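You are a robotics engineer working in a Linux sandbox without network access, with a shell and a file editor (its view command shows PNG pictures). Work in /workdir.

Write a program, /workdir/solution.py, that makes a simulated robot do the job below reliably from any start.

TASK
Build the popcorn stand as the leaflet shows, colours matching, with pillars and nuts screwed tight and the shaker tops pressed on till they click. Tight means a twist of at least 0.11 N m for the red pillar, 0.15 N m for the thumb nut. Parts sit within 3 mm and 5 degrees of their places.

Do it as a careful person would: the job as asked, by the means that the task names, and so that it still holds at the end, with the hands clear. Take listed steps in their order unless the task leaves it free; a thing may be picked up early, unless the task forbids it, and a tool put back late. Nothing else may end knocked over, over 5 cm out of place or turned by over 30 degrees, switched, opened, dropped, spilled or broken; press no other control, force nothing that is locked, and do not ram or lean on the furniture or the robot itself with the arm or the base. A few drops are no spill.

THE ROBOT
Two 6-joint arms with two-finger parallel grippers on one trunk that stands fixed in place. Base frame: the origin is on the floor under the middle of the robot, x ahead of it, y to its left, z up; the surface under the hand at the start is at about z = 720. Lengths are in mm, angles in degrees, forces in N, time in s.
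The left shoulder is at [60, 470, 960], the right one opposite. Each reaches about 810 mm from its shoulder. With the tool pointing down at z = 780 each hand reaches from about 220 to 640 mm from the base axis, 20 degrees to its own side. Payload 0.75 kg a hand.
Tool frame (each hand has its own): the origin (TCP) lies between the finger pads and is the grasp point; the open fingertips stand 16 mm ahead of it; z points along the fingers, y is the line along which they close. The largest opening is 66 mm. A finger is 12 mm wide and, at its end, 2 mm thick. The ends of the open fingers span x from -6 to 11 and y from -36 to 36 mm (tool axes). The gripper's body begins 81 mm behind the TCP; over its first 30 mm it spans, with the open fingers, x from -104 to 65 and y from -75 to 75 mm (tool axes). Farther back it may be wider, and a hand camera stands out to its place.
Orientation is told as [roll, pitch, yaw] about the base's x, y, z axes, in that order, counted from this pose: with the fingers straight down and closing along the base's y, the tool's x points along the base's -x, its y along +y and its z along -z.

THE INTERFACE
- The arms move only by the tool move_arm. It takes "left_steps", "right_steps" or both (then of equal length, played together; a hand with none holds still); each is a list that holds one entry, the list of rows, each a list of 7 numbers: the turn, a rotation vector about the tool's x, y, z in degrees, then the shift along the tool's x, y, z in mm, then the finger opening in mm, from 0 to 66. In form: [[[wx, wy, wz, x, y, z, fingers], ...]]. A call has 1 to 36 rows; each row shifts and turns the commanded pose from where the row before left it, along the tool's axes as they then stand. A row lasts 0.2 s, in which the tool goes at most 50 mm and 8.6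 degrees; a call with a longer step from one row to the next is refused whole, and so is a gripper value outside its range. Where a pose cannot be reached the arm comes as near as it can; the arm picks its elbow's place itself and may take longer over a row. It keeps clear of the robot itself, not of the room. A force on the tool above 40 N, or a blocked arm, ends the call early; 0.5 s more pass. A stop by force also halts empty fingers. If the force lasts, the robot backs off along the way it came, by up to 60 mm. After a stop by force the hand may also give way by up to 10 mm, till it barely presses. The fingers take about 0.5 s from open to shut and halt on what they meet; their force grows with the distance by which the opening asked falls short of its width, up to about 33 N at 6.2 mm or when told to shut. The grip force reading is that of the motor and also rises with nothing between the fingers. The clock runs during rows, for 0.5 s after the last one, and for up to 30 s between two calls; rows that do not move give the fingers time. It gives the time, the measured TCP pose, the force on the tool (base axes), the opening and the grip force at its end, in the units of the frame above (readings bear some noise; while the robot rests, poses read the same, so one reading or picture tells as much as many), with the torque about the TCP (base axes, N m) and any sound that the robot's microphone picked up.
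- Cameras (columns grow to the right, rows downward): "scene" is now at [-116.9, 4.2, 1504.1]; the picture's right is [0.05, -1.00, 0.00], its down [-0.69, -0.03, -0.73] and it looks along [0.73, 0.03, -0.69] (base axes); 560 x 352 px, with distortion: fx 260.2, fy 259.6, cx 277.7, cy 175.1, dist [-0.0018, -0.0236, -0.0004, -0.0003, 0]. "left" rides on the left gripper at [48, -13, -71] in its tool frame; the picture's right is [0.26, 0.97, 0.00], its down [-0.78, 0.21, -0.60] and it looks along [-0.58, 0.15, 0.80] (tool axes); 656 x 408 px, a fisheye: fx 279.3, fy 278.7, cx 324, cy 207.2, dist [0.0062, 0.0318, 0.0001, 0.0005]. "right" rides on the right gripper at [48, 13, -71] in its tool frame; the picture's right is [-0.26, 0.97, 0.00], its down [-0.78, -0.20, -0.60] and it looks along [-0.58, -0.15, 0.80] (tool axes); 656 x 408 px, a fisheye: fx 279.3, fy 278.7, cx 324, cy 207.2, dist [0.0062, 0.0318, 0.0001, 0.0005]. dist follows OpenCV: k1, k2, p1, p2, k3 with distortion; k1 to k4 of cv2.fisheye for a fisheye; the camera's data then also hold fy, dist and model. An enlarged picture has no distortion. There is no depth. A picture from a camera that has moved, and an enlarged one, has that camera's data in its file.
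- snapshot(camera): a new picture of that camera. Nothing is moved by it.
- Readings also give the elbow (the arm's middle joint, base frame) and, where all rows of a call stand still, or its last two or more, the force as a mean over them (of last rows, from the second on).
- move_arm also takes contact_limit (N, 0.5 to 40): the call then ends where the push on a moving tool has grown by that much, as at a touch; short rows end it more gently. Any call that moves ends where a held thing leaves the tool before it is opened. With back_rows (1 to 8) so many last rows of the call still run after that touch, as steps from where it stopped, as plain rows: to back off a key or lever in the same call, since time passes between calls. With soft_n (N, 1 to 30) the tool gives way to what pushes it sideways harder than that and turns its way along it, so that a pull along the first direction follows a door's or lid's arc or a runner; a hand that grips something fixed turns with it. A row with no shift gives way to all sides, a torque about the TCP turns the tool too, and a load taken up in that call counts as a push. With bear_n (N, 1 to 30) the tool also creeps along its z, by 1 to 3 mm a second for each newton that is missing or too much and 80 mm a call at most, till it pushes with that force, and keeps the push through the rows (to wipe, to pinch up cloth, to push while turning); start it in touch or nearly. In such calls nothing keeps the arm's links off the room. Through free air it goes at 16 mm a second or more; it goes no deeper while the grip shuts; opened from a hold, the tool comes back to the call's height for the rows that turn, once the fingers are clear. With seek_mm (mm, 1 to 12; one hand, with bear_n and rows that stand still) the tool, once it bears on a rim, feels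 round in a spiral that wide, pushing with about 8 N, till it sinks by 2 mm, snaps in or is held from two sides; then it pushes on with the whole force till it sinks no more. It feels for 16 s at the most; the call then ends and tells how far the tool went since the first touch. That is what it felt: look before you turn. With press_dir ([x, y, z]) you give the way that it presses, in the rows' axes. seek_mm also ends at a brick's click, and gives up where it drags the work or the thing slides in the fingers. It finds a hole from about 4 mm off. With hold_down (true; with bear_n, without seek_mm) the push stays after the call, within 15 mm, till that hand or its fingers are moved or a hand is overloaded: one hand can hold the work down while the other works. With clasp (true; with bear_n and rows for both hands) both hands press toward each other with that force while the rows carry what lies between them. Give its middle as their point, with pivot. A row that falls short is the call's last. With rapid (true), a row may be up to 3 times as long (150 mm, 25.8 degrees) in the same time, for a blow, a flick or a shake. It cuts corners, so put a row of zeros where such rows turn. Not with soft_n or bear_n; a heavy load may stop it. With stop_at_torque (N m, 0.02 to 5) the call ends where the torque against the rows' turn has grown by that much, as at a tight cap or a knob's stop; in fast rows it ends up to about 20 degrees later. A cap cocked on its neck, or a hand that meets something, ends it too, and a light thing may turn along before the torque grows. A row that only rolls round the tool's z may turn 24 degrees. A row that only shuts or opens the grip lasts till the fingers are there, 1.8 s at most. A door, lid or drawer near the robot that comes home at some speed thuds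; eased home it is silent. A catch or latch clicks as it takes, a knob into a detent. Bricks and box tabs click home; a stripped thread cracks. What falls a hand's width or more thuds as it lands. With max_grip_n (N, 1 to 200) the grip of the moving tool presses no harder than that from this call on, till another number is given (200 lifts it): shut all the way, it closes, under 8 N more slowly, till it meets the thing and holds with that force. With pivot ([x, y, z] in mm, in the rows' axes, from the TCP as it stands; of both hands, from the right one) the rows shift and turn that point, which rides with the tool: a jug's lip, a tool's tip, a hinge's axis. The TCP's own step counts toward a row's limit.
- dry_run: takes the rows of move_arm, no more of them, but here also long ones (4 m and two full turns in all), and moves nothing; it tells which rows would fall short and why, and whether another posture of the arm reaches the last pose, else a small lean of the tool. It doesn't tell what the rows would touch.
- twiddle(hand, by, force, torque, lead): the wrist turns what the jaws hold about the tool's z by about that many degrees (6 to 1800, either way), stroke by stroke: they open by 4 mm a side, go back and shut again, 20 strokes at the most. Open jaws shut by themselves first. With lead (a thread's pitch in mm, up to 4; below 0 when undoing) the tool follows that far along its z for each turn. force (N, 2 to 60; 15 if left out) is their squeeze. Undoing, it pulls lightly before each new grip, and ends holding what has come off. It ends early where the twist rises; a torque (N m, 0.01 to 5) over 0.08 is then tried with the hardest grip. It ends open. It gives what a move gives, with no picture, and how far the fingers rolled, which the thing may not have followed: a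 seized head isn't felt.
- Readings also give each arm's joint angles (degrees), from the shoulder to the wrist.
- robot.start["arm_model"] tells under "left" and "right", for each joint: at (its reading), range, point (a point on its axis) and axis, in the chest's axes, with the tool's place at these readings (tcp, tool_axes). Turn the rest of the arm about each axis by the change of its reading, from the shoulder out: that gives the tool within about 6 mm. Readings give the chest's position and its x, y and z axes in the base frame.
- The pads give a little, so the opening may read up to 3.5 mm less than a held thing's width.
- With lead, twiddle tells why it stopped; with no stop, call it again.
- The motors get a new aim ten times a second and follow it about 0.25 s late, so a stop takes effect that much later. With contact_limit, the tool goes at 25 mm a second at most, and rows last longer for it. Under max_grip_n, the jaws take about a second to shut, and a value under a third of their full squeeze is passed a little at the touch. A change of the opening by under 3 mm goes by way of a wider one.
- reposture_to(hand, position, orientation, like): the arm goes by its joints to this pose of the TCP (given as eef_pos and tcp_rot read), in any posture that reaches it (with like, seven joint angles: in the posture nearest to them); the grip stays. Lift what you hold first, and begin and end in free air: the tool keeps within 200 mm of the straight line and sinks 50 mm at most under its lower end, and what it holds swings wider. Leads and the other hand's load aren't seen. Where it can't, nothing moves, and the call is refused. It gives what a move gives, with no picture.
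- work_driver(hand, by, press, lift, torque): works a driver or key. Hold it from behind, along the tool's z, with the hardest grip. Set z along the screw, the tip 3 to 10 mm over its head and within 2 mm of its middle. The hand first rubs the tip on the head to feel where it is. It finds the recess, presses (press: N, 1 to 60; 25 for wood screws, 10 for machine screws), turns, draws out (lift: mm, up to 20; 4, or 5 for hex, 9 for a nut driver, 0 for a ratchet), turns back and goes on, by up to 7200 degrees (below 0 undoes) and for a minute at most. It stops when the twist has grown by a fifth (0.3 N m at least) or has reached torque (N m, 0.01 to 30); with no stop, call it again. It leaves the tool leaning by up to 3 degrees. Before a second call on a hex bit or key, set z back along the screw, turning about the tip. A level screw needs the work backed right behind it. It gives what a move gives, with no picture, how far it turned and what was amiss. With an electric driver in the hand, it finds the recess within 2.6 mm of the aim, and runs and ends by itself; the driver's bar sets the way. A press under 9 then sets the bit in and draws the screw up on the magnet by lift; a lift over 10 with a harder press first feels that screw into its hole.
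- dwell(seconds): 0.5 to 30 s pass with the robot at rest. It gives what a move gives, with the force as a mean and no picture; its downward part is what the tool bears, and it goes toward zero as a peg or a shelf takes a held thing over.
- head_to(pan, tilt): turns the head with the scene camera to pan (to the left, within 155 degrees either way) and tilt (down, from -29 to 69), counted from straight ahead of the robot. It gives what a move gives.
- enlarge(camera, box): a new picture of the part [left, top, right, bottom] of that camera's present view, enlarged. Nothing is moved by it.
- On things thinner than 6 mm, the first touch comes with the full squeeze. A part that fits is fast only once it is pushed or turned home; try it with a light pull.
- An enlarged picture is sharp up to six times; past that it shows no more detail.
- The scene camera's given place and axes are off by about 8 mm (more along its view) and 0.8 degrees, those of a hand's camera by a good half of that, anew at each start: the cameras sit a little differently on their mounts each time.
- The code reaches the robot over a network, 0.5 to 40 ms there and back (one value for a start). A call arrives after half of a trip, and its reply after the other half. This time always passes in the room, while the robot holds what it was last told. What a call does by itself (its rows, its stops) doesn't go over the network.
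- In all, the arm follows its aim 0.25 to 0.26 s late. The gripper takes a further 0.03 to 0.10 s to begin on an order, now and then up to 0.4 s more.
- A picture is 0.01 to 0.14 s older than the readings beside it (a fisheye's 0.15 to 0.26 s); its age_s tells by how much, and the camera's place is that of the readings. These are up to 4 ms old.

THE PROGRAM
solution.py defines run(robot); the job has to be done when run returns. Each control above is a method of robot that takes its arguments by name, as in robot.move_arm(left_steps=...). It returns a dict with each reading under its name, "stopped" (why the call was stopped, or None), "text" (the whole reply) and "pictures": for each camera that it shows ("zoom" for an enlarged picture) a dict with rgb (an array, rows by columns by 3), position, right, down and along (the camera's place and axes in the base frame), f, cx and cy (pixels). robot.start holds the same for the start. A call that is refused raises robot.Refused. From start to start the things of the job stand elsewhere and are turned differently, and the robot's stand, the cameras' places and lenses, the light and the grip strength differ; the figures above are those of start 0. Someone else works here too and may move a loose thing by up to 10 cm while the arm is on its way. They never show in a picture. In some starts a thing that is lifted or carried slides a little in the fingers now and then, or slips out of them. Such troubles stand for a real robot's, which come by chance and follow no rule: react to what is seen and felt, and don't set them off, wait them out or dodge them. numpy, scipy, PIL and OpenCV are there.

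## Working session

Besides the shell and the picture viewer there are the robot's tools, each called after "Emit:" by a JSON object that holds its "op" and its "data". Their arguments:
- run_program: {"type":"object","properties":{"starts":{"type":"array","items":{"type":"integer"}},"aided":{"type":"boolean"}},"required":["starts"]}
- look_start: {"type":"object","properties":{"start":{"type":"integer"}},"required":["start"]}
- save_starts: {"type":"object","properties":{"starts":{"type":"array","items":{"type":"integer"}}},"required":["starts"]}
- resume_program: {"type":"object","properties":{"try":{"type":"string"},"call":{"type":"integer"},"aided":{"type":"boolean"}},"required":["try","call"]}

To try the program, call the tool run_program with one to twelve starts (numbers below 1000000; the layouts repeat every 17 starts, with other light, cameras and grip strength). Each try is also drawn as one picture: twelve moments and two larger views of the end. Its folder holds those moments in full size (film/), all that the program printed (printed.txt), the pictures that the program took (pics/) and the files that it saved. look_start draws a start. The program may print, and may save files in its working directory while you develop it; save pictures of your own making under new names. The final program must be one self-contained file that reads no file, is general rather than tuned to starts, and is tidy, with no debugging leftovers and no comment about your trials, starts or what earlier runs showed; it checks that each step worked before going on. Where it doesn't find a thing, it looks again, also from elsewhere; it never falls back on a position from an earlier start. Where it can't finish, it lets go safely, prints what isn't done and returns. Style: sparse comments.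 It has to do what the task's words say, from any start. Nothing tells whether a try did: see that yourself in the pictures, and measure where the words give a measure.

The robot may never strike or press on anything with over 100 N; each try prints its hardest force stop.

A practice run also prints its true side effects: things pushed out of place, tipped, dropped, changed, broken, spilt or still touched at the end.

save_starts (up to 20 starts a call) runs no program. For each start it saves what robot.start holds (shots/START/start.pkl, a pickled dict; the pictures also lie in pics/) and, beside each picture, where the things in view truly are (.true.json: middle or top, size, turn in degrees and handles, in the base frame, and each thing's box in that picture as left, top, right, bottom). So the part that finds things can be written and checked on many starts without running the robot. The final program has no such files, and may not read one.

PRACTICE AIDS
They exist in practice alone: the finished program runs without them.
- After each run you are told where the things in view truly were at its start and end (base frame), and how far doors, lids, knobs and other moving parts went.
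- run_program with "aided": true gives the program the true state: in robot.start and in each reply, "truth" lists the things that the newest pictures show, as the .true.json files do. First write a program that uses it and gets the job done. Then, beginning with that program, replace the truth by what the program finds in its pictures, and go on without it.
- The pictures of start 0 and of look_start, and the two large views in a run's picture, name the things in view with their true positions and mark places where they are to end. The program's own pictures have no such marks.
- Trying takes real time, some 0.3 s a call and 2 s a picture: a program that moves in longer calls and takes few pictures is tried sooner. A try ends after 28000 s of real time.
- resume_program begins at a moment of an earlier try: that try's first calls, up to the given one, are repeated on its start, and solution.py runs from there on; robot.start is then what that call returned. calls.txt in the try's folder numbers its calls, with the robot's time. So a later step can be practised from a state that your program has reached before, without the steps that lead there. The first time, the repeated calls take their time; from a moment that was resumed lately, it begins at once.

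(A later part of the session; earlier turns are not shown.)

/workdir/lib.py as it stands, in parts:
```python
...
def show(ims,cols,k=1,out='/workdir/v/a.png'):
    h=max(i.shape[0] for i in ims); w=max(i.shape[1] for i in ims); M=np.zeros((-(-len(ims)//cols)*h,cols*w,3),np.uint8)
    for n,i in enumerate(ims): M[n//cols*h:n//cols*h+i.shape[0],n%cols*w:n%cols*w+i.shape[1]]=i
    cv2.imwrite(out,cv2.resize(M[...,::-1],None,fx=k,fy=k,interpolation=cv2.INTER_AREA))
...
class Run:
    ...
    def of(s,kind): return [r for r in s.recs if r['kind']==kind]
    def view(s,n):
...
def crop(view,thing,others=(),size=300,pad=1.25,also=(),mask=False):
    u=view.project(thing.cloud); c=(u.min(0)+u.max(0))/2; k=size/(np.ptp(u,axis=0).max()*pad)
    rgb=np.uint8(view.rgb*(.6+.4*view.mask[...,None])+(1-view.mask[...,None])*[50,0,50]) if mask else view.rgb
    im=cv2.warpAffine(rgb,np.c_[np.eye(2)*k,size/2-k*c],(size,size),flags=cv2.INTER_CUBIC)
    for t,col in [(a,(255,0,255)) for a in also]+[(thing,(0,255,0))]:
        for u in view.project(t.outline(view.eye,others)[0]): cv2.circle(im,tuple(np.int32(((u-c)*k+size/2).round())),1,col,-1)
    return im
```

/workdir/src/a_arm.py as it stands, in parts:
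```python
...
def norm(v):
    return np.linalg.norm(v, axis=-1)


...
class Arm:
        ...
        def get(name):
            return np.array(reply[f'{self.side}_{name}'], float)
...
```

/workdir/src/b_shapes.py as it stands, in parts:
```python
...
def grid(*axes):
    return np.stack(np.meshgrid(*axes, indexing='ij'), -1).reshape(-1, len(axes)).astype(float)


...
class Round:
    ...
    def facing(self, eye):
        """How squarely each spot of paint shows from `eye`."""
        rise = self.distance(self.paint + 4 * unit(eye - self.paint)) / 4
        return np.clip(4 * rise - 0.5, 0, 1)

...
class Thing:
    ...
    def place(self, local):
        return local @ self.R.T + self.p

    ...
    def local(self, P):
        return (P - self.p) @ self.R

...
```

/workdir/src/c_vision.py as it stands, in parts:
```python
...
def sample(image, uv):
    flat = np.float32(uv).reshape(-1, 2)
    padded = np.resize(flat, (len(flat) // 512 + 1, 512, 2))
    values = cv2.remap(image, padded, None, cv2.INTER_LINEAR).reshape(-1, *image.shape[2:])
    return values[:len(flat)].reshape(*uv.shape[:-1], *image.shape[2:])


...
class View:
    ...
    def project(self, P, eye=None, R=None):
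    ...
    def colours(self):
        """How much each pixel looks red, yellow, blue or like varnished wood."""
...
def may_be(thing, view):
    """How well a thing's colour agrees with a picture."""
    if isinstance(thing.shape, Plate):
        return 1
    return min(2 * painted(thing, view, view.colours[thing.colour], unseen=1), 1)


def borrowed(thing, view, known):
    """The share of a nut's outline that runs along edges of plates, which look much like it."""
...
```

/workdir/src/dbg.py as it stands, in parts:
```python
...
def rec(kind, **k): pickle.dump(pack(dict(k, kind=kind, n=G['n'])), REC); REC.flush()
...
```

```bash
cd /workdir; cat lib.py; cat tspot.py; cat sm.py; cat lg.sh; cat ed.py; cat mock.py; cat mockall.sh
```

```text
import os,pickle,types,json,glob,sys,time
for f in sorted(glob.glob('/workdir/src/[a-z]_*.py')): exec(compile(open(f).read(),f,'exec'))
from maps import things as true_things
np.set_printoptions(precision=2, suppress=True, linewidth=220)
def log(*a): print(*a)
def log_move(*a): pass
def pic(f):
    c=json.load(open(f[:-4]+'.json')); c['rgb']=cv2.imread(f)[...,::-1].copy(); return c
def sview(c): return View(c,vec(*c['position']),camera_axes(c))
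def zooms(s): return [sview(pic(f)) for f in sorted(glob.glob(glob.glob('/workdir/runs/02[45]_start%d'%s)[0]+'/pics/*zoom.png'))] if s>33 else [sview(c) for c in pickle.load(open('/workdir/runs/005_start%d/survey.pkl'%s,'rb'))[1:7]]
def draw(im,view,thing,col=(0,255,0),others=(),k=1):
    for u in view.project(thing.outline(view.eye,others)[0]): cv2.circle(im,tuple(np.int32(((u+.5)*k-.5).round())),1 if k>1 else 0,col,-1)
def show(ims,cols,k=1,out='/workdir/v/a.png'):
    h=max(i.shape[0] for i in ims); w=max(i.shape[1] for i in ims); M=np.zeros((-(-len(ims)//cols)*h,cols*w,3),np.uint8)
    for n,i in enumerate(ims): M[n//cols*h:n//cols*h+i.shape[0],n%cols*w:n%cols*w+i.shape[1]]=i
    cv2.imwrite(out,cv2.resize(M[...,::-1],None,fx=k,fy=k,interpolation=cv2.INTER_AREA))
_d=open('/workdir/src/dbg.py').read(); exec(_d[_d.index('SH = '):_d.index('def rec(')])
from build import records
class Run:
    def __init__(s,name):
        s.dir=glob.glob('/workdir/runs/%s*'%name)[0]; s.recs=[unpack(r) for r in records(name)]; s.by={r['n']:r for r in s.recs if r['kind'] in('view','top')}; s.c={}
        fs=sorted([f for f in glob.glob(s.dir+'/pics/*t.png') if '/000_' not in f],key=lambda f:int(f.split('/')[-1].split('_')[0])); vs=s.of('view')
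        if len(fs)!=len(vs): print('pics',len(fs),'views',len(vs))
        s.files={r['n']:f for r,f in zip(vs,fs[-len(vs):] if len(fs)>len(vs) else fs)}
    def of(s,kind): return [r for r in s.recs if r['kind']==kind]
    def view(s,n):
        n=n['V'] if isinstance(n,dict) else n
        if n not in s.c:
            r=s.by[n]
            if r['kind']=='top':
                rgb=cv2.imread(s.dir+'/top%d.png'%n)[...,::-1].copy(); c=next((c for c in s.of('cal') if c['top']['V']==n),r); v=View(dict(rgb=rgb,f=r['f'],cx=r['c'][0],cy=r['c'][1]),c['eye'],c['Rc'],rgb.sum(2)==0)
            else:
                A=types.SimpleNamespace(camera=lambda *a:(r['eye'],r['Rc']),raw=r['raw'],errors=r['errors'],width=r['width'],R=r['R'],p=r['p'],sign=1 if r['side']=='left' else -1)
                v=hand_view(A,pic(s.files[n]))
            v.rec=r; s.c[n]=v
            if len(s.c)>40: s.c.pop(next(iter(s.c)))
        return s.c[n]
def crop(view,thing,others=(),size=300,pad=1.25,also=(),mask=False):
    u=view.project(thing.cloud); c=(u.min(0)+u.max(0))/2; k=size/(np.ptp(u,axis=0).max()*pad)
    rgb=np.uint8(view.rgb*(.6+.4*view.mask[...,None])+(1-view.mask[...,None])*[50,0,50]) if mask else view.rgb
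    im=cv2.warpAffine(rgb,np.c_[np.eye(2)*k,size/2-k*c],(size,size),flags=cv2.INTER_CUBIC)
    for t,col in [(a,(255,0,255)) for a in also]+[(thing,(0,255,0))]:
        for u in view.project(t.outline(view.eye,others)[0]): cv2.circle(im,tuple(np.int32(((u-c)*k+size/2).round())),1,col,-1)
    return im
"""tspot.py RUN.. : true and false scores of spot()"""
from lib import *
import lib
from collections import defaultdict
P=defaultdict(list); N=defaultdict(list); got={}
lib.log_spot=lambda B,views,thing,known,area,found,score: got.update(f=found,s=score)
def spot(views,thing,known,centre,reach,there=True):
    H=Handler.__new__(Handler); H.arms=[]; H.mounted=set(); lib.log_fit=lambda *a:None; H.things={t.name:t for t in known}; H.parts={thing.name:thing}
    if there: H.things[thing.name]=thing
    H.spot(views,thing.name,centre,reach); return got['f'],got['s']
ims=[]
for name in sys.argv[1:]:
    R=Run(name); seen=set()
    for r in R.of('spot'):
        t=r['thing']
        if not isinstance(t.shape,Round) or R.by[r['views'][0]['V']]['kind']!='view' or not r['true']: continue
        c=(r['area'][0]+r['area'][1])/2; reach=(r['area'][1]-r['area'][0])[0]/2
        if reach>30 or norm(c-r['true']['centre'][:2])>20: continue
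        views=[R.view(v) for v in r['views']]; f,s=spot(views,t,r['known'],c,reach); k=t.name.split()[1]+' lying'*(r['true']['tilt']>45)
        e=norm(f.middle-r['true']['centre']); P[k].append(s if e<13 else -s)
        if s<.55 or e>13: print('weak',name,r['n'],t.name,round(s,2),round(e)); ims.append(crop(views[0],f,r['known'],200,2))
        if (t.name,*(c//30)) in seen: continue
        seen.add((t.name,*(c//30))); o=f.at(f.p); o.name='x'
        f,s=spot(views,t,r['known']+[o],c,130,False); N[t.name.split()[1]].append(s)
        if s>.42: print('false',name,r['n'],t.name,round(s,2),f.middle.round(),round(f.tilt)); ims.append(crop(views[0],f,r['known'],200,2))
for k in sorted(P): print('P',k,len(P[k]),np.sort(P[k])[:6],np.median(P[k]).round(2))
for k in sorted(N): print('N',k,len(N[k]),np.sort(N[k])[-6:])
if ims: show(ims,6,out='v/a%s.png'%sys.argv[1][-1])
"""sm.py RUN : one line per step"""
import sys,glob,re
for d in sorted(glob.glob('runs/%s*'%sys.argv[1])):
    print('==',d); cur=None; out=[]
    for l in open(d+'/log.txt'):
        w=l.split()
        if not w: continue
        if w[0]=='STEP': cur=['%s %s@%s'%(' '.join(w[7:]) or w[6],w[1],w[3].split('.')[0])]; out.append(cur)
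        elif w[0]=='insert':
            if cur[-1].startswith('peck'): cur.pop()
            cur.append('peck%d'%(1+int(re.search(r' (\d+) \[',l).group(1))))
        elif w[0]=='shift': cur.append('shift(%s)'%re.match(r'\s*shift ([a-z ]*?) (\(|None)',l).group(1)+'!'*('None' in l))
        elif w[0]=='drag': cur.append('drag')
        elif w[0]=='stroke':
            v=re.findall(r'-?\d\.\d*',l)
            if 'test' in l: cur.append('Tok')
            if v: cur.append('T'+v[-1]+'/%d'%len(v))
        elif w[0]=='spot':
            s=float(re.search(r' (\d\.\d\d) ',l).group(1)); e=re.search(r'ERR \[(.*?)\]',l); e=max(abs(float(x)) for x in e.group(1).split()) if e else -1
            if (s<.5 or e>14) and sum(c.startswith('?') for c in cur)<4: cur.append('?%s:%s %.2f e%d'%(w[1],re.match(r'\s*spot \d+ ([a-z ]*)',l).group(1).strip(),s,e))
        elif w[0]=='on':
            n=re.findall(r'-?\d+\.\d*(?:e-?\d+)?',l); n=list(map(float,n))
            if (n[0]<.55 or max(map(abs,n[1:4]))>2.5 or n[4]>3) and not cur[0].startswith('review'): cur.append('seat %s (%.0f %.0f %.0f) a%.1f'%tuple(n[:5]))
        elif w[0]=='doubtful': cur.append(l.strip())
        elif w[0]=='SETBACK': cur.append('**'+' '.join(w[1:])[:70])
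        elif w[0]=='END': out.append([l.strip()])
        elif w[0]=='.' and 'stopped ' in l.replace('stopped_at','') and 'torque grew' not in l: cur.append('stop'+w[1])
        elif 'Error' in l: cur.append(l.strip())
    print(' | '.join(' '.join(c).replace(' peck1 ',' ').removesuffix(' peck1') for c in out))
# lg.sh RUN [from to] : non-move lines ; lm.sh for moves
f=$(ls -d runs/$1* | head -1)/log.txt
awk -v a=${2:-0} -v b=${3:-999999} -v m=${M:-0} '$1=="."{n=$2; if(!m) next} n>=a&&n<=b' $f | tr -s ' ' | sed 's/\[ /[/g; s/ \]/]/g; s/np.float64//g; s/array//g; s/\.\([] ]\)/\1/g' | cut -c1-${W:-170}
def sub(f,a,b,n=1):
    import glob
    f=glob.glob('/workdir/src/%s_*.py'%f)[0] if len(f)==1 else f
    s=open(f).read(); assert a in s,(f,a); assert n!=1 or s.count(a)==1,('many',a); open(f,'w').write(s.replace(a,b))
def swap(f,name,new):
    "replace def name (function or method) by new text"
    import glob,re
    f=glob.glob('/workdir/src/%s_*.py'%f)[0]; s=open(f).read()
    m=re.search(r'^( *)def %s\('%name,s,re.M); ind=len(m.group(1))
    e=re.search(r'\n+(?= {0,%d}[^ \n]|\Z)'%ind,s[m.end():]); end=m.end()+e.start()
    open(f,'w').write(s[:m.start()]+new.strip('\n')+s[end:] if new else s[:m.start()].rstrip('\n')+s[end:])
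"ideal robot + perfect vision: planner feasibility on the layouts"
from tfind import *
import lib
V='-v' in sys.argv
EV=[]
def log(*a):
    if V: print(*a)
    if a[0].strip() in('shift','drag'): EV.append(' '.join(map(str,a)).strip().replace('array','').replace('np.float64',''))
lib.log=log
for k in 'log_step log_view log_spot log_fit log_calibration'.split(): setattr(lib,k,lambda *a:None)
def sb(B,e):
    import traceback
    fr=[f for f,_ in traceback.walk_tb(e.__traceback__)]; x=''
    if 'free way' in str(e):
        l=fr[-1].f_locals; i=(l['gap']-l['wanted']).argmin(); A=l['arm']; p,R=A.forward(l['path'][i:i+1])
        x=(i,len(l['up']),len(l['over']),len(l['path']),p[0].round(),l['gap'][i].round(),l['wanted'][i].round(),min(l['solids'],key=lambda t:gaps(A,p,R,max(A.opening,A.width),[t],A.held)).name)
    EV.append('SETBACK %s %s %s'%(e,'>'.join(f.f_code.co_name for f in fr[1:]),' '.join(map(str,x))))
lib.log_setback=sb
START=pickle.load(open('runs/025_start46/d.pkl','rb'))['start']
class Rob:
    start=START
    class Refused(Exception): pass
def send(A,aims,**o):
    for aim in aims:
        A.aim=np.array(aim); A.raw=A.aim.copy(); A.update(); B.rows+=1
        if not A.reaches(A.q,-1.01): EV.append('UNREACH %s %s %s'%(sys._getframe(3).f_code.co_name,A.held and A.held.name,A.q.round())); break
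    B.rows+=2.5; A.stopped=None
    A.width=A.opening or B.w; return True
Arm.send=send; Arm.anchor=lambda A:None; Arm.sag=staticmethod(lambda q:np.zeros(6)); lib.FRICTION=np.full(6,1e-6)
def lower(A,p,R,step=0,push=0): A.slide(p+(2 if push!=10 and step!=4 else 4)*Z,R); return 0
Arm.lower=lower
class M(Builder):
    rows=0
    def look(s,arm): return None
    def spot(s,views,name,*a):
        s.note(s.things.get(name) or s.parts[name]); return True
    def refit(s,views,thing,*a,**k): return thing,1
    def straighten(s,*a): pass
    def grip(s,way): s.w=way.grasp.width; Builder.grip(s,way)
    def screw(s,arm,name): s.push_home(arm,name)
    def get_bearings(s): pass
    def review(s): pass
Arm.clicked=lambda A:True; lib.may_be=lib.likeness=lambda *a:1; real_shown=shown
def layout(L):
    s=34+L; v=top_view(s); T=true_things(L); out=fixtures(v,s); out[0].name='base'
    for th in round_parts():
        c=sorted([x for x in T if TN[' '.join([th.colour,th.name.split()[-1]])] in x['name']],key=lambda x:-x['centre'][1])
        i=int(th.name.startswith('right'))
        if i>=len(c):
            sg=out[2].p; c.append(dict(centre=[sg[0]+62,sg[1]+10,730] if L!=8 else [700,-330,728],tilt=0)); print('   hidden',th.name)
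        t=c[i]; R=np.eye(3)
        if t['tilt']>60:
            R=max((lying(th.shape,y) for y in range(0,360,6)),key=lambda R:fit(th.at(vec(*t['centre'])-R@th.shape.middle,R),[v],(2,2,1,1,1,2),tries=0)[1])
        elif t['tilt']>8:
            R=max((rz(y)@ry(t['tilt']) for y in range(0,360,10)),key=lambda R:min(o.distance(th.at(vec(*t['centre'])-R@th.shape.middle,R).cloud).min() for o in out if o.name!='table'))
        out.append(th.at(vec(*t['centre'])-R@th.shape.middle,R))
    return out
for L in map(int,[a for a in sys.argv[1:] if a!='-v']):
    EV.clear(); lib.shown=real_shown; things=layout(L); lib.shown=lambda *a:0
    B=M(Rob()); B.note(*things); B.sure.add('base'); t=time.time()
    for A in B.arms: B.park(A)
    try: B.build()
    except Setback as e: EV.append('FAILED')
    print('L',L,'cpu',round(time.time()-t),'robot',round(B.rows*.2))
    for e in dict.fromkeys(EV): print('    ',e)
export OMP_NUM_THREADS=1 OPENBLAS_NUM_THREADS=1; python mock.py 0 1 2 3 4 5 6 7 >/tmp/a.txt 2>&1 & python mock.py 8 9 10 11 12 13 14 15 16 >/tmp/b.txt 2>&1; wait; cat /tmp/a.txt /tmp/b.txt | grep -e SETBACK -e FAILED -e UNREACH -e "^L" -e Error -e "line " | tr -d "()[]'" | tr -s ' ' | sed 's/\.,/,/g' | cut -c1-180
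```

```bash
cd /workdir; ls runs | tail -20; grep -n "spot\|SETBACK\|STEP" runs/036_start62/log.txt | sed -n 30,90p | cut -c1-170
```

```text
034_start13
034_start2
035_start10
035_start13
035_start14
035_start15
035_start2
035_start7
036_start51
036_start52
036_start54
036_start55
036_start56
036_start57
036_start59
036_start60
036_start62
036_start63
036_start67
036_start7
184:  spot 175 left pillar 0.53 [367.5 424.9 750.4] tilt 1 ERR [ 1.5  0.9 -0.6] tilt 0
185:   fit 175 spot right pillar 0.53 d [-1.4  1.4  0.1] r [-0.   0.2 -0.6] ERR [1.9 2.5 0.6] tilt 90
186:  spot 175 right pillar 0.53 [367.9 369.5 732.6] tilt 90 ERR [1.9 2.5 0.6] tilt 90
291:STEP 270 t 453.6 real 1746 mount right pillar
294:   fit 274 spot right pillar 0.57 d [-0.1 -0.5 -0.1] r [ 0.   0.  -2.2] ERR [1.8 2.  0.4] tilt 90
295:  spot 274 right pillar 0.57 [367.8 369.  732.4] tilt 90 ERR [1.8 2.  0.4] tilt 90
296:   fit 274 spot left nut 0.91 d [-0.   1.2 -0.2] r [-0.1  2.  -0. ] ERR [ 2.7  2.2 -0. ] tilt 0
297:  spot 274 left nut 0.70 [476.7 418.2 739. ] tilt 5 ERR [ 2.7  2.2 -0. ] tilt 0
333:   fit 309 spot right pillar 0.56 d [-1.1  2.6 -0.5] r [ 0.2 -0.1  0. ] ERR [ 4.  -0.4 -0.4] tilt 0
334:  spot 309 right pillar 0.56 [475.  -93.4 750.6] tilt 0 ERR [ 4.  -0.4 -0.4] tilt 0
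335:   fit 309 spot blue shaker 0.84 d [-1.5  0.2  1.8] r [-0.7  0.6 -0. ] ERR [4.  0.9 1.7] tilt 0
336:  spot 309 blue shaker 0.84 [ 523.  -201.1  763.7] tilt 2 ERR [4.  0.9 1.7] tilt 0
433:STEP 399 t 676.1 real 1965 mount rack
437:   fit 404 spot rack 0.54 d [-0.9 -0.   0.7] r [ 1.6 -0.5  0. ] ERR [1.9 0.8 1.3] tilt 0 yaw 0.3
438:  spot 404 rack 0.56 [560.  298.5 751.9] tilt 1 ERR [2.  3.5 2.9] tilt 0 yaw 0.3
492:STEP 448 t 741.2 real 2038 mount left nut
495:   fit 451 spot left nut 0.98 d [-0.4 -0.9 -0.1] r [-3.1 -6.7 -0. ] ERR [ 2.3  2.3 -0.1] tilt 0
496:  spot 451 left nut 0.60 [476.3 417.3 738.9] tilt 6 ERR [ 2.3  2.3 -0.1] tilt 0
637:STEP 585 t 962.2 real 2281 mount right nut
641:   fit 590 spot right nut 0.97 d [-1.   0.5 -0.3] r [ 0. -0. -0.] ERR [ 2.6  1.1 -0.5] tilt 0
642:  spot 590 right nut 0.32 [361.6 222.1 729.5] tilt 0 ERR [ 2.6  1.1 -0.5] tilt 0
647:  spot 596 right nut 0.25 [262.3 111.  752.2] tilt 80 ERR [-77.7  11.  -49.8] tilt 0
649:  spot 608 right nut 0.96 [362.3 221.6 729.8] tilt 0 ERR [ 3.3  0.6 -0.2] tilt 0
653:   fit 612 spot right nut 0.97 d [-0.9  0.6 -0.1] r [0.2 0.2 0. ] ERR [ 2.4  1.3 -0.3] tilt 0
654:  spot 612 right nut 0.30 [361.4 222.3 729.7] tilt 0 ERR [ 2.4  1.3 -0.3] tilt 0
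657:  spot 615 right nut 0.00 [362.3 221.6 729.8] tilt 0 ERR [ 3.3  0.6 -0.2] tilt 0
661:  spot 619 right nut 0.00 [362.3 221.6 729.8] tilt 0 ERR [ 3.3  0.6 -0.2] tilt 0
665:  spot 623 right nut 0.12 [697.8 -88.  732.5] tilt 90 ERR [ 357.8 -188.   -69.5] tilt 0
668:  spot 626 right nut 0.00 [362.3 221.6 729.8] tilt 0 ERR [ 3.3  0.6 -0.2] tilt 0
671:  spot 629 right nut 0.12 [387.5 112.  752.8] tilt 104 ERR [ 47.5  12.  -49.2] tilt 0
674:  spot 632 right nut 0.14 [391.9  17.  749.9] tilt 17 ERR [ 51.9 -83.  -52.1] tilt 0
678:  spot 636 right nut 0.00 [362.3 221.6 729.8] tilt 0 ERR [ 3.3  0.6 -0.2] tilt 0
681:  spot 639 right nut 0.26 [274.6 107.5 749.9] tilt 5 ERR [-65.4   7.5 -52.1] tilt 0
684:  spot 642 right nut 0.48 [273.4 -75.7 749.7] tilt 13 ERR [ -66.6 -175.7  -52.3] tilt 0
688:  spot 646 right nut 0.03 [656.  -81.3 730.1] tilt 0 ERR [ 316.  -181.3  -71.9] tilt 0
691:  spot 649 right nut 0.27 [ 868.3 -379.2  730. ] tilt 0 ERR [ 528.3 -479.2  -72. ] tilt 0
694:  spot 652 right nut 0.34 [ 718.6 -569.5  732.4] tilt 90 ERR [ 378.6 -669.5  -69.6] tilt 0
697:  spot 655 right nut 0.20 [420.1 -99.7 804.8] tilt 80 ERR [  80.1 -199.7    2.8] tilt 0
700:  spot 658 right nut 0.42 [ 500.3 -448.7  732.5] tilt 90 ERR [ 160.3 -548.7  -69.5] tilt 0
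703:  spot 661 right nut 0.35 [ 619.5 -455.5  730. ] tilt 0 ERR [ 279.5 -555.5  -72. ] tilt 0
706:  spot 664 right nut 0.62 [ 282.3 -143.5  752.7] tilt 90 ERR [ -57.7 -243.5  -49.3] tilt 0
713:   fit 672 spot right nut 0.45 d [-2.6 -1.4  0.3] r [ 4.   0.4 -1.7] ERR [ -60.3 -244.9  -49. ] tilt 0
714:  spot 672 right nut 0.45 [ 279.7 -144.9  753. ] tilt 86 ERR [ -60.3 -244.9  -49. ] tilt 0
717:  spot 675 right nut 0.32 [ 474.9 -448.3  732.3] tilt 90 ERR [ 134.9 -548.3  -69.7] tilt 0
720:  spot 678 right nut 0.24 [ 472.5 -550.6  732.6] tilt 90 ERR [ 132.5 -650.6  -69.4] tilt 0
721:SETBACK 678 the right nut is nowhere to be seen
725:STEP 681 t 1135.8 real 2495 mount right nut
728:   fit 685 spot base 0.89 d [ 4.8 -3.1 -1.4] r [-0.3  0.3  1.2] ERR [ 3.3 -0.6 -1.9] tilt 0 yaw 0.1
729:  spot 685 base 0.89 [318.3 -18.6 728.6] tilt 0 ERR [ 3.3 -0.6 -1.9] tilt 0 yaw 0.1
736:  spot 693 right nut 0.27 [ 257.  -141.2  748.7] tilt 16 ERR [ -83.  -241.2  -53.3] tilt 0
738:  spot 705 right nut 0.96 [362.4 221.7 729.8] tilt 0 ERR [ 3.4  0.7 -0.2] tilt 0
742:   fit 710 spot right nut 0.96 d [-1.   0.4 -0. ] r [0.2 0.1 0. ] ERR [ 2.4  1.1 -0.2] tilt 0
743:  spot 710 right nut 0.30 [361.4 222.1 729.8] tilt 0 ERR [ 2.4  1.1 -0.2] tilt 0
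746:  spot 713 right nut 0.00 [362.4 221.7 729.8] tilt 0 ERR [ 3.4  0.7 -0.2] tilt 0
750:  spot 717 right nut 0.00 [362.4 221.7 729.8] tilt 0 ERR [ 3.4  0.7 -0.2] tilt 0
754:  spot 721 right nut 0.09 [697.5 -88.4 732.6] tilt 90 ERR [ 357.5 -188.4  -69.4] tilt 0
758:  spot 725 right nut 0.00 [362.4 221.7 729.8] tilt 0 ERR [ 3.4  0.7 -0.2] tilt 0
761:  spot 728 right nut 0.11 [387.7 111.3 752.9] tilt 105 ERR [ 47.7  11.3 -49.1] tilt 0
764:  spot 731 right nut 0.05 [393.2 -76.2 752.4] tilt 93 ERR [  53.2 -176.2  -49.6] tilt 0
767:  spot 734 right nut 0.00 [362.4 221.7 729.8] tilt 0 ERR [ 3.4  0.7 -0.2] tilt 0
771:  spot 738 right nut 0.32 [274.1 106.8 749.9] tilt 2 ERR [-65.9   6.8 -52.1] tilt 0
```

```bash
cd /workdir; export OMP_NUM_THREADS=1 OPENBLAS_NUM_THREADS=1; python - <<'E'
from lib import *
R=Run('036_start62')
ims=[]
for r in R.of('spot'):
    if r['n'] in (590,451,274) and 'nut' in r['thing'].name:
        v=R.view(r['views'][-1]); f=r['found']
        ims+= [cv2.resize(v.rgb,(482,300)),crop(v,f,r['known'],300,2), cv2.resize(np.uint8(255*v.colours['wood'])[...,None].repeat(3,2),(482,300))]
        u=v.project(f.place(f.shape.paint)); fa=f.shape.facing(f.local(v.eye))>.9
        c=sample(v.image,u)[fa]; print(r['n'],np.median(c[:,1]/2.5),np.median(c[:,2]/1.5),'med',np.median(v.image[...,1][v.mask>0])/2.5,np.median(v.image[...,2][v.mask>0])/1.5, may_be(f,v),borrowed(f,v,r['known']))
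show(ims,3)
E
```

```text
274 0.04163062 -0.289715 med -0.08063936 -0.1311903 0.7706528994861304 0.16326530612244897
451 0.06257574 -0.33508828 med -0.11557245 -0.10974121 0.6103500565794162 0.24390243902439024
590 0.03873457 -0.3296799 med -0.10717249 -0.12070179 0.33102964618747893 0.0
```

View /workdir/v/a.png

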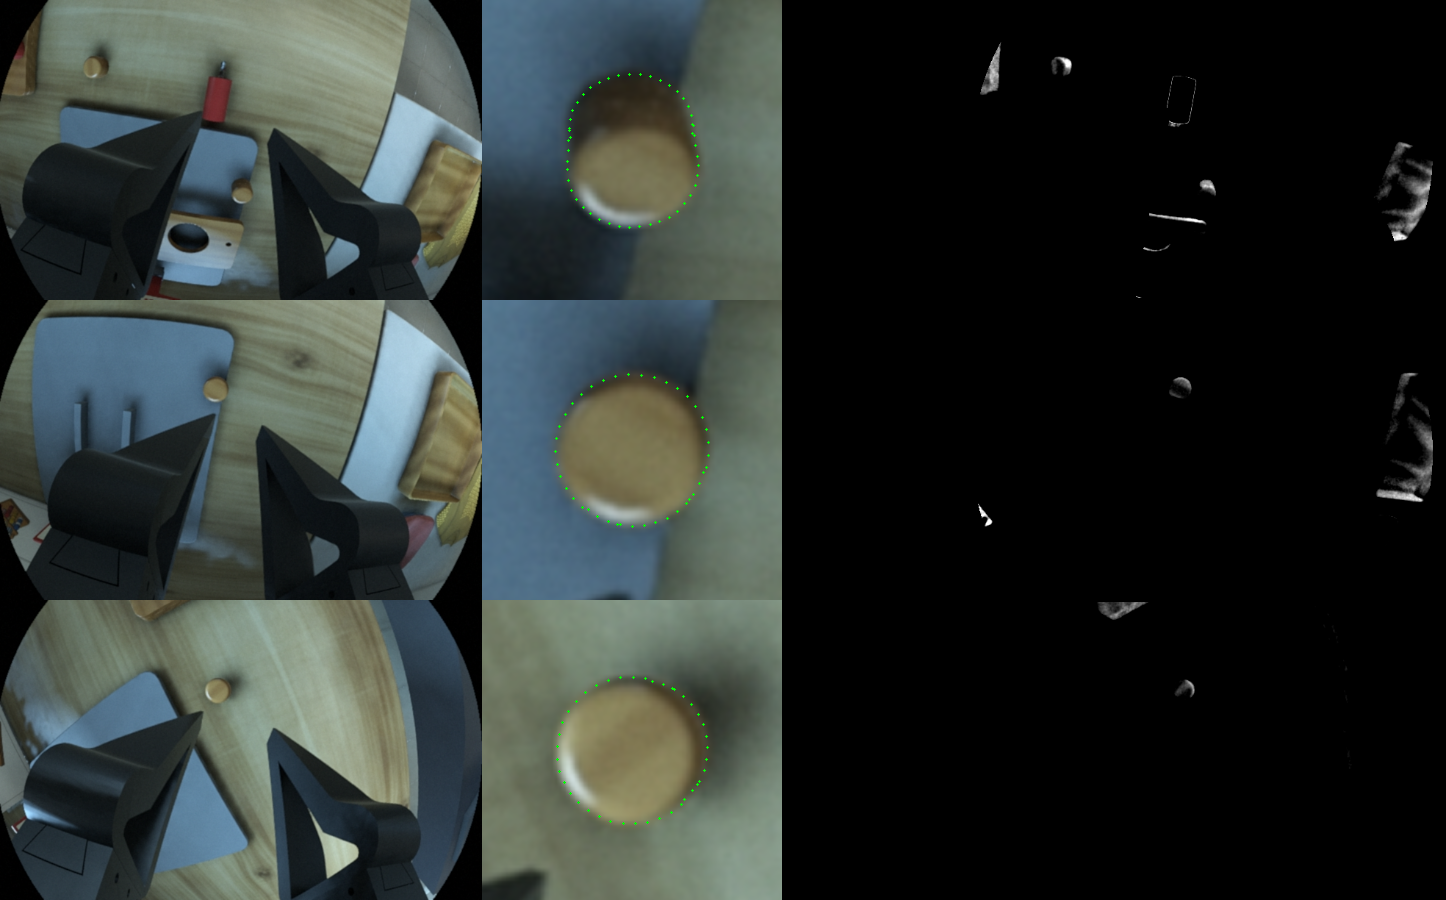

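```bash
cd /workdir; export OMP_NUM_THREADS=1 OPENBLAS_NUM_THREADS=1; cat > tcol.py <<'E'
from lib import *
pts=grid(np.arange(-120,121,10),np.arange(-25,70,10),[20])
def col(v,u):
    ok=sample(v.mask,u)>.99; c=sample(v.image,u)[ok]; return np.median(c,0)/[1,2.5,1.5] if len(c) else np.full(3,np.nan)
for d in sorted(glob.glob('runs/03[56]_*')):
    try: R=Run(d[5:]); cal=R.of('cal')[-1]
    except Exception as e: continue
    out={}
    for s in cal['shots'][::2]+[cal['top']]:
        v=R.view(s); side=v.rec.get('side','top'); out.setdefault(side,[]).append(np.r_[col(v,v.project(cal['base'].place(pts)))[1:],(np.median(v.image[v.mask>0],0)/[1,2.5,1.5])[1:]])
    nut={}
    for r in R.of('spot'):
        if 'nut' in r['thing'].name and r['true'] and norm(r['found'].middle-r['true']['centre'])<12:
            side=R.by[r['views'][-1]['V']].get('side','top')
            if len(nut.get(side,[]))>2: continue
            v=R.view(r['views'][-1]); f=r['found']; u=v.project(f.place(f.shape.paint))[f.shape.facing(f.local(v.eye))>.9]
            nut.setdefault(side,[]).append(col(v,u)[1:])
    print(d[5:],*['| %s base %s sd%.2f med %s nut-base %s'%(k[0],np.median(o,0)[:2],np.std(o,0)[0],np.median(o,0)[2:],(np.nanmedian(nut[k],0)-np.median(o,0)[:2]) if k in nut else '') for k,o in out.items()])
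E
python tcol.py 2>&1 | tr -s ' ' | sed 's/\[ /[/g; s/0\././g'
```

```text
035_start10 | l base [.27 -.31] sd.00 med [.07 -.11] nut-base [-.06 .02] | r base [.26 -.32] sd.08 med [.05 -.13] nut-base [.05 -.07] | t base [.19 -.18] sd.00 med [.05 -.14] nut-base [-. -.08]
035_start13 | l base [.12 -.07] sd.05 med [.09 -.15] nut-base [.15 -.29] | r base [.14 -.21] sd.07 med [.05 -.18] nut-base [.08 -.18] | t base [.09 -.02] sd.00 med [.08 -.14] nut-base [.09 -.17]
035_start14 | l base [.18 -.21] sd.06 med [.06 -.14] nut-base | r base [.12 -.14] sd.04 med [.07 -.17] nut-base [.1 -.21] | t base [.1 -.09] sd.00 med [.04 -.12] nut-base [.05 -.1 ]
035_start15 | l base [.23 -.37] sd.07 med [.03 -.15] nut-base [-.03 -. ] | r base [.2 -.26] sd.05 med [.03 -.14] nut-base [.03 -.1 ] | t base [.13 -.11] sd.00 med [.04 -.13] nut-base [.04 -.08]
035_start2 | l base [.27 -.3 ] sd.08 med [.13 -.18] nut-base [-.03 -.05] | r base [.2 -.23] sd.10 med [.06 -.18] nut-base [.07 -.15] | t base [.15 -.06] sd.00 med [.13 -.21] nut-base [.09 -.31]
035_start7 | l base [.22 -.33] sd.05 med [.03 -.1 ] nut-base [-.01 .01] | r base [.15 -.21] sd.05 med [.03 -.09] nut-base | t base [.14 -.14] sd.00 med [.04 -.13] nut-base [.03 -.04]
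036_start51 | l base [.21 -.36] sd.05 med [.03 -.1 ] nut-base [-.02 -.01] | r base [.13 -.2 ] sd.05 med [.01 -.1 ] nut-base [.03 -.11] | t base [.1 -.08] sd.00 med [.05 -.08] nut-base [.07 -.12]
036_start54 | l base [.13 -.33] sd.08 med [-.04 -.08] nut-base [.07 -.06] | r base [.13 -.26] sd.07 med [.01 -.13] nut-base | t base [.11 -.11] sd.00 med [.06 -.12] nut-base [.06 -.15]
036_start55 | l base [.24 -.36] sd.11 med [.05 -.16] nut-base [.05 -.07] | r base [.21 -.32] sd.09 med [.02 -.1 ] nut-base [-.01 -.02] | t base [.14 -.14] sd.00 med [.09 -.17] nut-base [.05 -.1 ]
036_start56 | l base [.26 -.41] sd.00 med [.02 -.05] nut-base [. .01] | r base [.24 -.39] sd.01 med [.06 -.17] nut-base | t base [.27 -.4 ] sd.00 med [.09 -.2 ] nut-base [. .02]
036_start57 | l base [.2 -.27] sd.04 med [.04 -.14] nut-base [-.01 -.03] | r base [.11 -.2 ] sd.06 med [-.03 -.1 ] nut-base | t base [.08 -.07] sd.00 med [-.02 -.08] nut-base [.04 -.12]
036_start59 | l base [.21 -.36] sd.01 med [.04 -.16] nut-base [-.02 -.01] | r base [.15 -.28] sd.09 med [. -.12] nut-base [.01 -.03] | t base [.04 -.01] sd.00 med [.03 -.1 ] nut-base [.15 -.3 ]
036_start60 | l base [.26 -.46] sd.02 med [.07 -.22] nut-base [-.02 -.01] | r base [.3 -.44] sd.02 med [.13 -.25] nut-base [.07 -.01] | t base [.02 -.04] sd.00 med [-.02 -.13] nut-base [.11 -.27]
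036_start62 | l base [.09 -.32] sd.00 med [-.09 -.13] nut-base [-.05 -.01] | r base [.13 -.24] sd.08 med [.01 -.17] nut-base | t base [.09 -.17] sd.00 med [.02 -.2 ] nut-base [.06 -.19]
036_start63 | l base [.27 -.34] sd.01 med [.1 -.19] nut-base [-.02 -.04] | r base [.25 -.32] sd.01 med [.09 -.18] nut-base [.02 -.07] | t base [.18 -.26] sd.00 med [.04 -.16] nut-base [. -.05]
036_start7 | l base [.22 -.33] sd.05 med [.03 -.1 ] nut-base [.01 -.01] | r base [.15 -.21] sd.05 med [.03 -.09] nut-base [.08 -.14] | t base [.14 -.14] sd.00 med [.04 -.13] nut-base [.03 -.04]
```

```bash
cd /workdir; ls runs/036_start51 runs/036_start67; cat runs/036_start51/printed.txt | cut -c1-600; cat turn.py; python turn.py 036 2>&1 | cut -c1-220
```

```text
runs/036_start51:
calls.txt
film
film.png
log.txt
pics
printed.txt
rec.pkl
solution.py
top15.png

runs/036_start67:
log.txt
pics
printed.txt
rec.pkl
solution.py
top15.png
t 1951.5 []
"""turn.py RUN.. : true turn of screwed parts beyond whole turns"""
from lib import *
for a in sys.argv[1:]:
  for d in sorted(glob.glob('runs/%s*'%a)):
    R=Run(d[5:]); o=[]; F=re.findall(r'roll<st.* w \S+ (\S+)',open(d+'/log.txt').read()) if (re:=__import__('re')) else 0
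    if not F: continue
    for name in list(SEATS)[:5]:
        if name=='rack': continue
        st=[s['n'] for s in R.of('state') if s['step'][-1]==name]
        if not st: continue
        nx=next((s['n'] for s in R.of('state') if s['n']>st[-1]),9999)
        mv=[m for m in R.of('move') if st[0]<m['n']<nx and m['who'][0]=='roll']
        if not mv: continue
        ys=[]
        for r in R.of('view'):
            b=[t for t in r['truth'] if 'base' in t['name'] or 'rack' in t['name'] and t['centre'][2]>780]
            c=[t for t in r['truth'] if name.split()[1] in t['name'] and norm(vec(*t['centre'][:2])-mv[0]['p'][:2])<30]
            if b and c and st[0]<r['n']: ys.append((r['n'],c[0]['yaw']-b[0]['yaw']))
        y0=[y for n,y in ys if n<mv[0]['n']]; y1=[y for n,y in ys if n>mv[-1]['n']]
        T=sorted(m['torque'][2] for m in mv)
        if y0 and y1: o.append('%s %+d (%+d) T%.2f,%.2f'%(name[0]+name.split()[1][0],wrap(y0[-1]-y1[0]),wrap(y1[0]-y1[-1]),T[-1],T[-2]))
    print(d[5:],'F',F[0],' | '.join(o))
036_start51 F 29.1 lp +0 (-1) T0.34,0.23 | rp -1 (+1) T0.33,0.32 | ln +20 (+0) T0.26,0.26 | rn +20 (+0) T0.33,0.30
036_start54 F 33.5 lp +61 (+0) T0.30,0.25 | rp +0 (+0) T0.36,0.30 | ln +26 (+0) T0.37,0.32
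036_start55 F 27.9 lp -1 (+0) T0.28,0.23 | rp +1 (-1) T0.35,0.30 | ln +19 (+0) T0.39,0.25 | rn +18 (+0) T0.33,0.33
036_start56 F 29.2 lp -148 (+0) T0.26,0.23 | rp +1 (-1) T0.33,0.27 | ln +18 (+0) T0.27,0.26
036_start57 F 31.3 lp +0 (+0) T0.31,0.30 | rp +0 (+0) T0.33,0.31 | ln +20 (+0) T0.30,0.28
036_start59 F 33.0 lp +1 (+0) T0.26,0.22 | rp -3 (+1) T0.30,0.30 | ln +20 (+1) T0.36,0.23 | rn +16 (+0) T0.29,0.26
036_start60 F 33.3 lp +1 (-1) T0.42,0.33 | rp +0 (-1) T0.32,0.21 | ln +27 (+0) T0.37,0.27 | rn +20 (+0) T0.20,0.18
036_start62 F 27.3 lp +0 (+1) T0.33,0.22 | rp +0 (+0) T0.32,0.29 | ln +18 (+0) T0.32,0.26
036_start63 F 21.1 lp +1 (+0) T0.25,0.25 | rp -1 (+0) T0.28,0.26 | ln +18 (+1) T0.33,0.31 | rn +18 (+0) T0.25,0.24
036_start7 F 21.1 lp +13 (+1) T0.20,0.17 | rp +1 (-1) T0.26,0.23 | ln +18 (+0) T0.22,0.20 | rn +8 (+1) T0.09,0.07
```

```bash
cd /workdir; cat mv.sh; cat tw.py; python sm.py 036_start7 | cut -c1-1500
```

```text
# compact moves
M=1 W=400 bash lg.sh $1 $2 $3 | grep -v "look<" | sed -E 's/ t [0-9.]+ p / /; s/; the commanded pose is now the measured one//; s/ \((left|right) hand\)//; s/stopped_at/st/; s/ tilt 0//' | cut -c1-${W:-190}
import sys,glob,re
for d in sorted(glob.glob('runs/%s*'%sys.argv[1])):
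    out=''; 
    for l in open(d+'/log.txt'):
        w=l.split()
        if not w: continue
        if w[0]=='STEP': name=' '.join(w[7:])
        if w[0]=='STEP' and name[-3:] in('lar','nut'): out+='\n%s %s: '%(d[9:],name); first=True
        if w[0]=='.' and w[3].startswith('roll<st') and int(w[4])>1:
            T=re.search(r'T \[(.*?)\]',l).group(1).split()[2]; q=re.search(r'q6 (\S+)',l).group(1); g=re.search(r' w (\S+) (\S+)',l)
            if first: out+='F%s '%g.group(2); first=False
            out+=(T if 'grew' not in l else 'STOP@'+q).replace('0.','.')+' '
        if w[0]=='stroke' and '[]' not in l: out+='['+' '.join(str(round(float(x)*100)) for x in re.findall(r'-?\d\.\d*',l))+'] '
    print(out)
== runs/036_start7
get_bearings 0@0 | place_base 78@136 shift(yellow top) shift(right nut) drag drag | left pillar 176@327 T0.17/6 Tok | right pillar 276@488 shift(right pillar) T0.23/6 | rack 398@689 | left nut 441@745 T0.15/6 stop568 **578 the stand is no longer where it was | left nut 581@971 stop603 **613 the stand is no longer where it was | left nut 616@1025 T0.22/6 stop660 **670 the stand is no longer where it was | left nut 673@1103 T0.15/6 Tok | right nut 719@1166 stop819 seat 0.53 (-0 1 -0) a1.0 **829 the right nut is not home and fast | right nut 832@1359 drag ?856:base 0.16 e16 ?862:base 0.40 e64 ?877:base 0.33 e3 ?881:base 0.49 e279 shift(red tub) shift(red shaker) shift(yellow tub) shift(blue tub)! **987 the blue tub cannot be reached | right nut 987@1618 ?991:base 0.23 e436 ?998:base 0.47 e444 ?1001:base 0.21 e435 **1034 the fingers did not shut on the right nut | END 1034 1715.0 3040
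```

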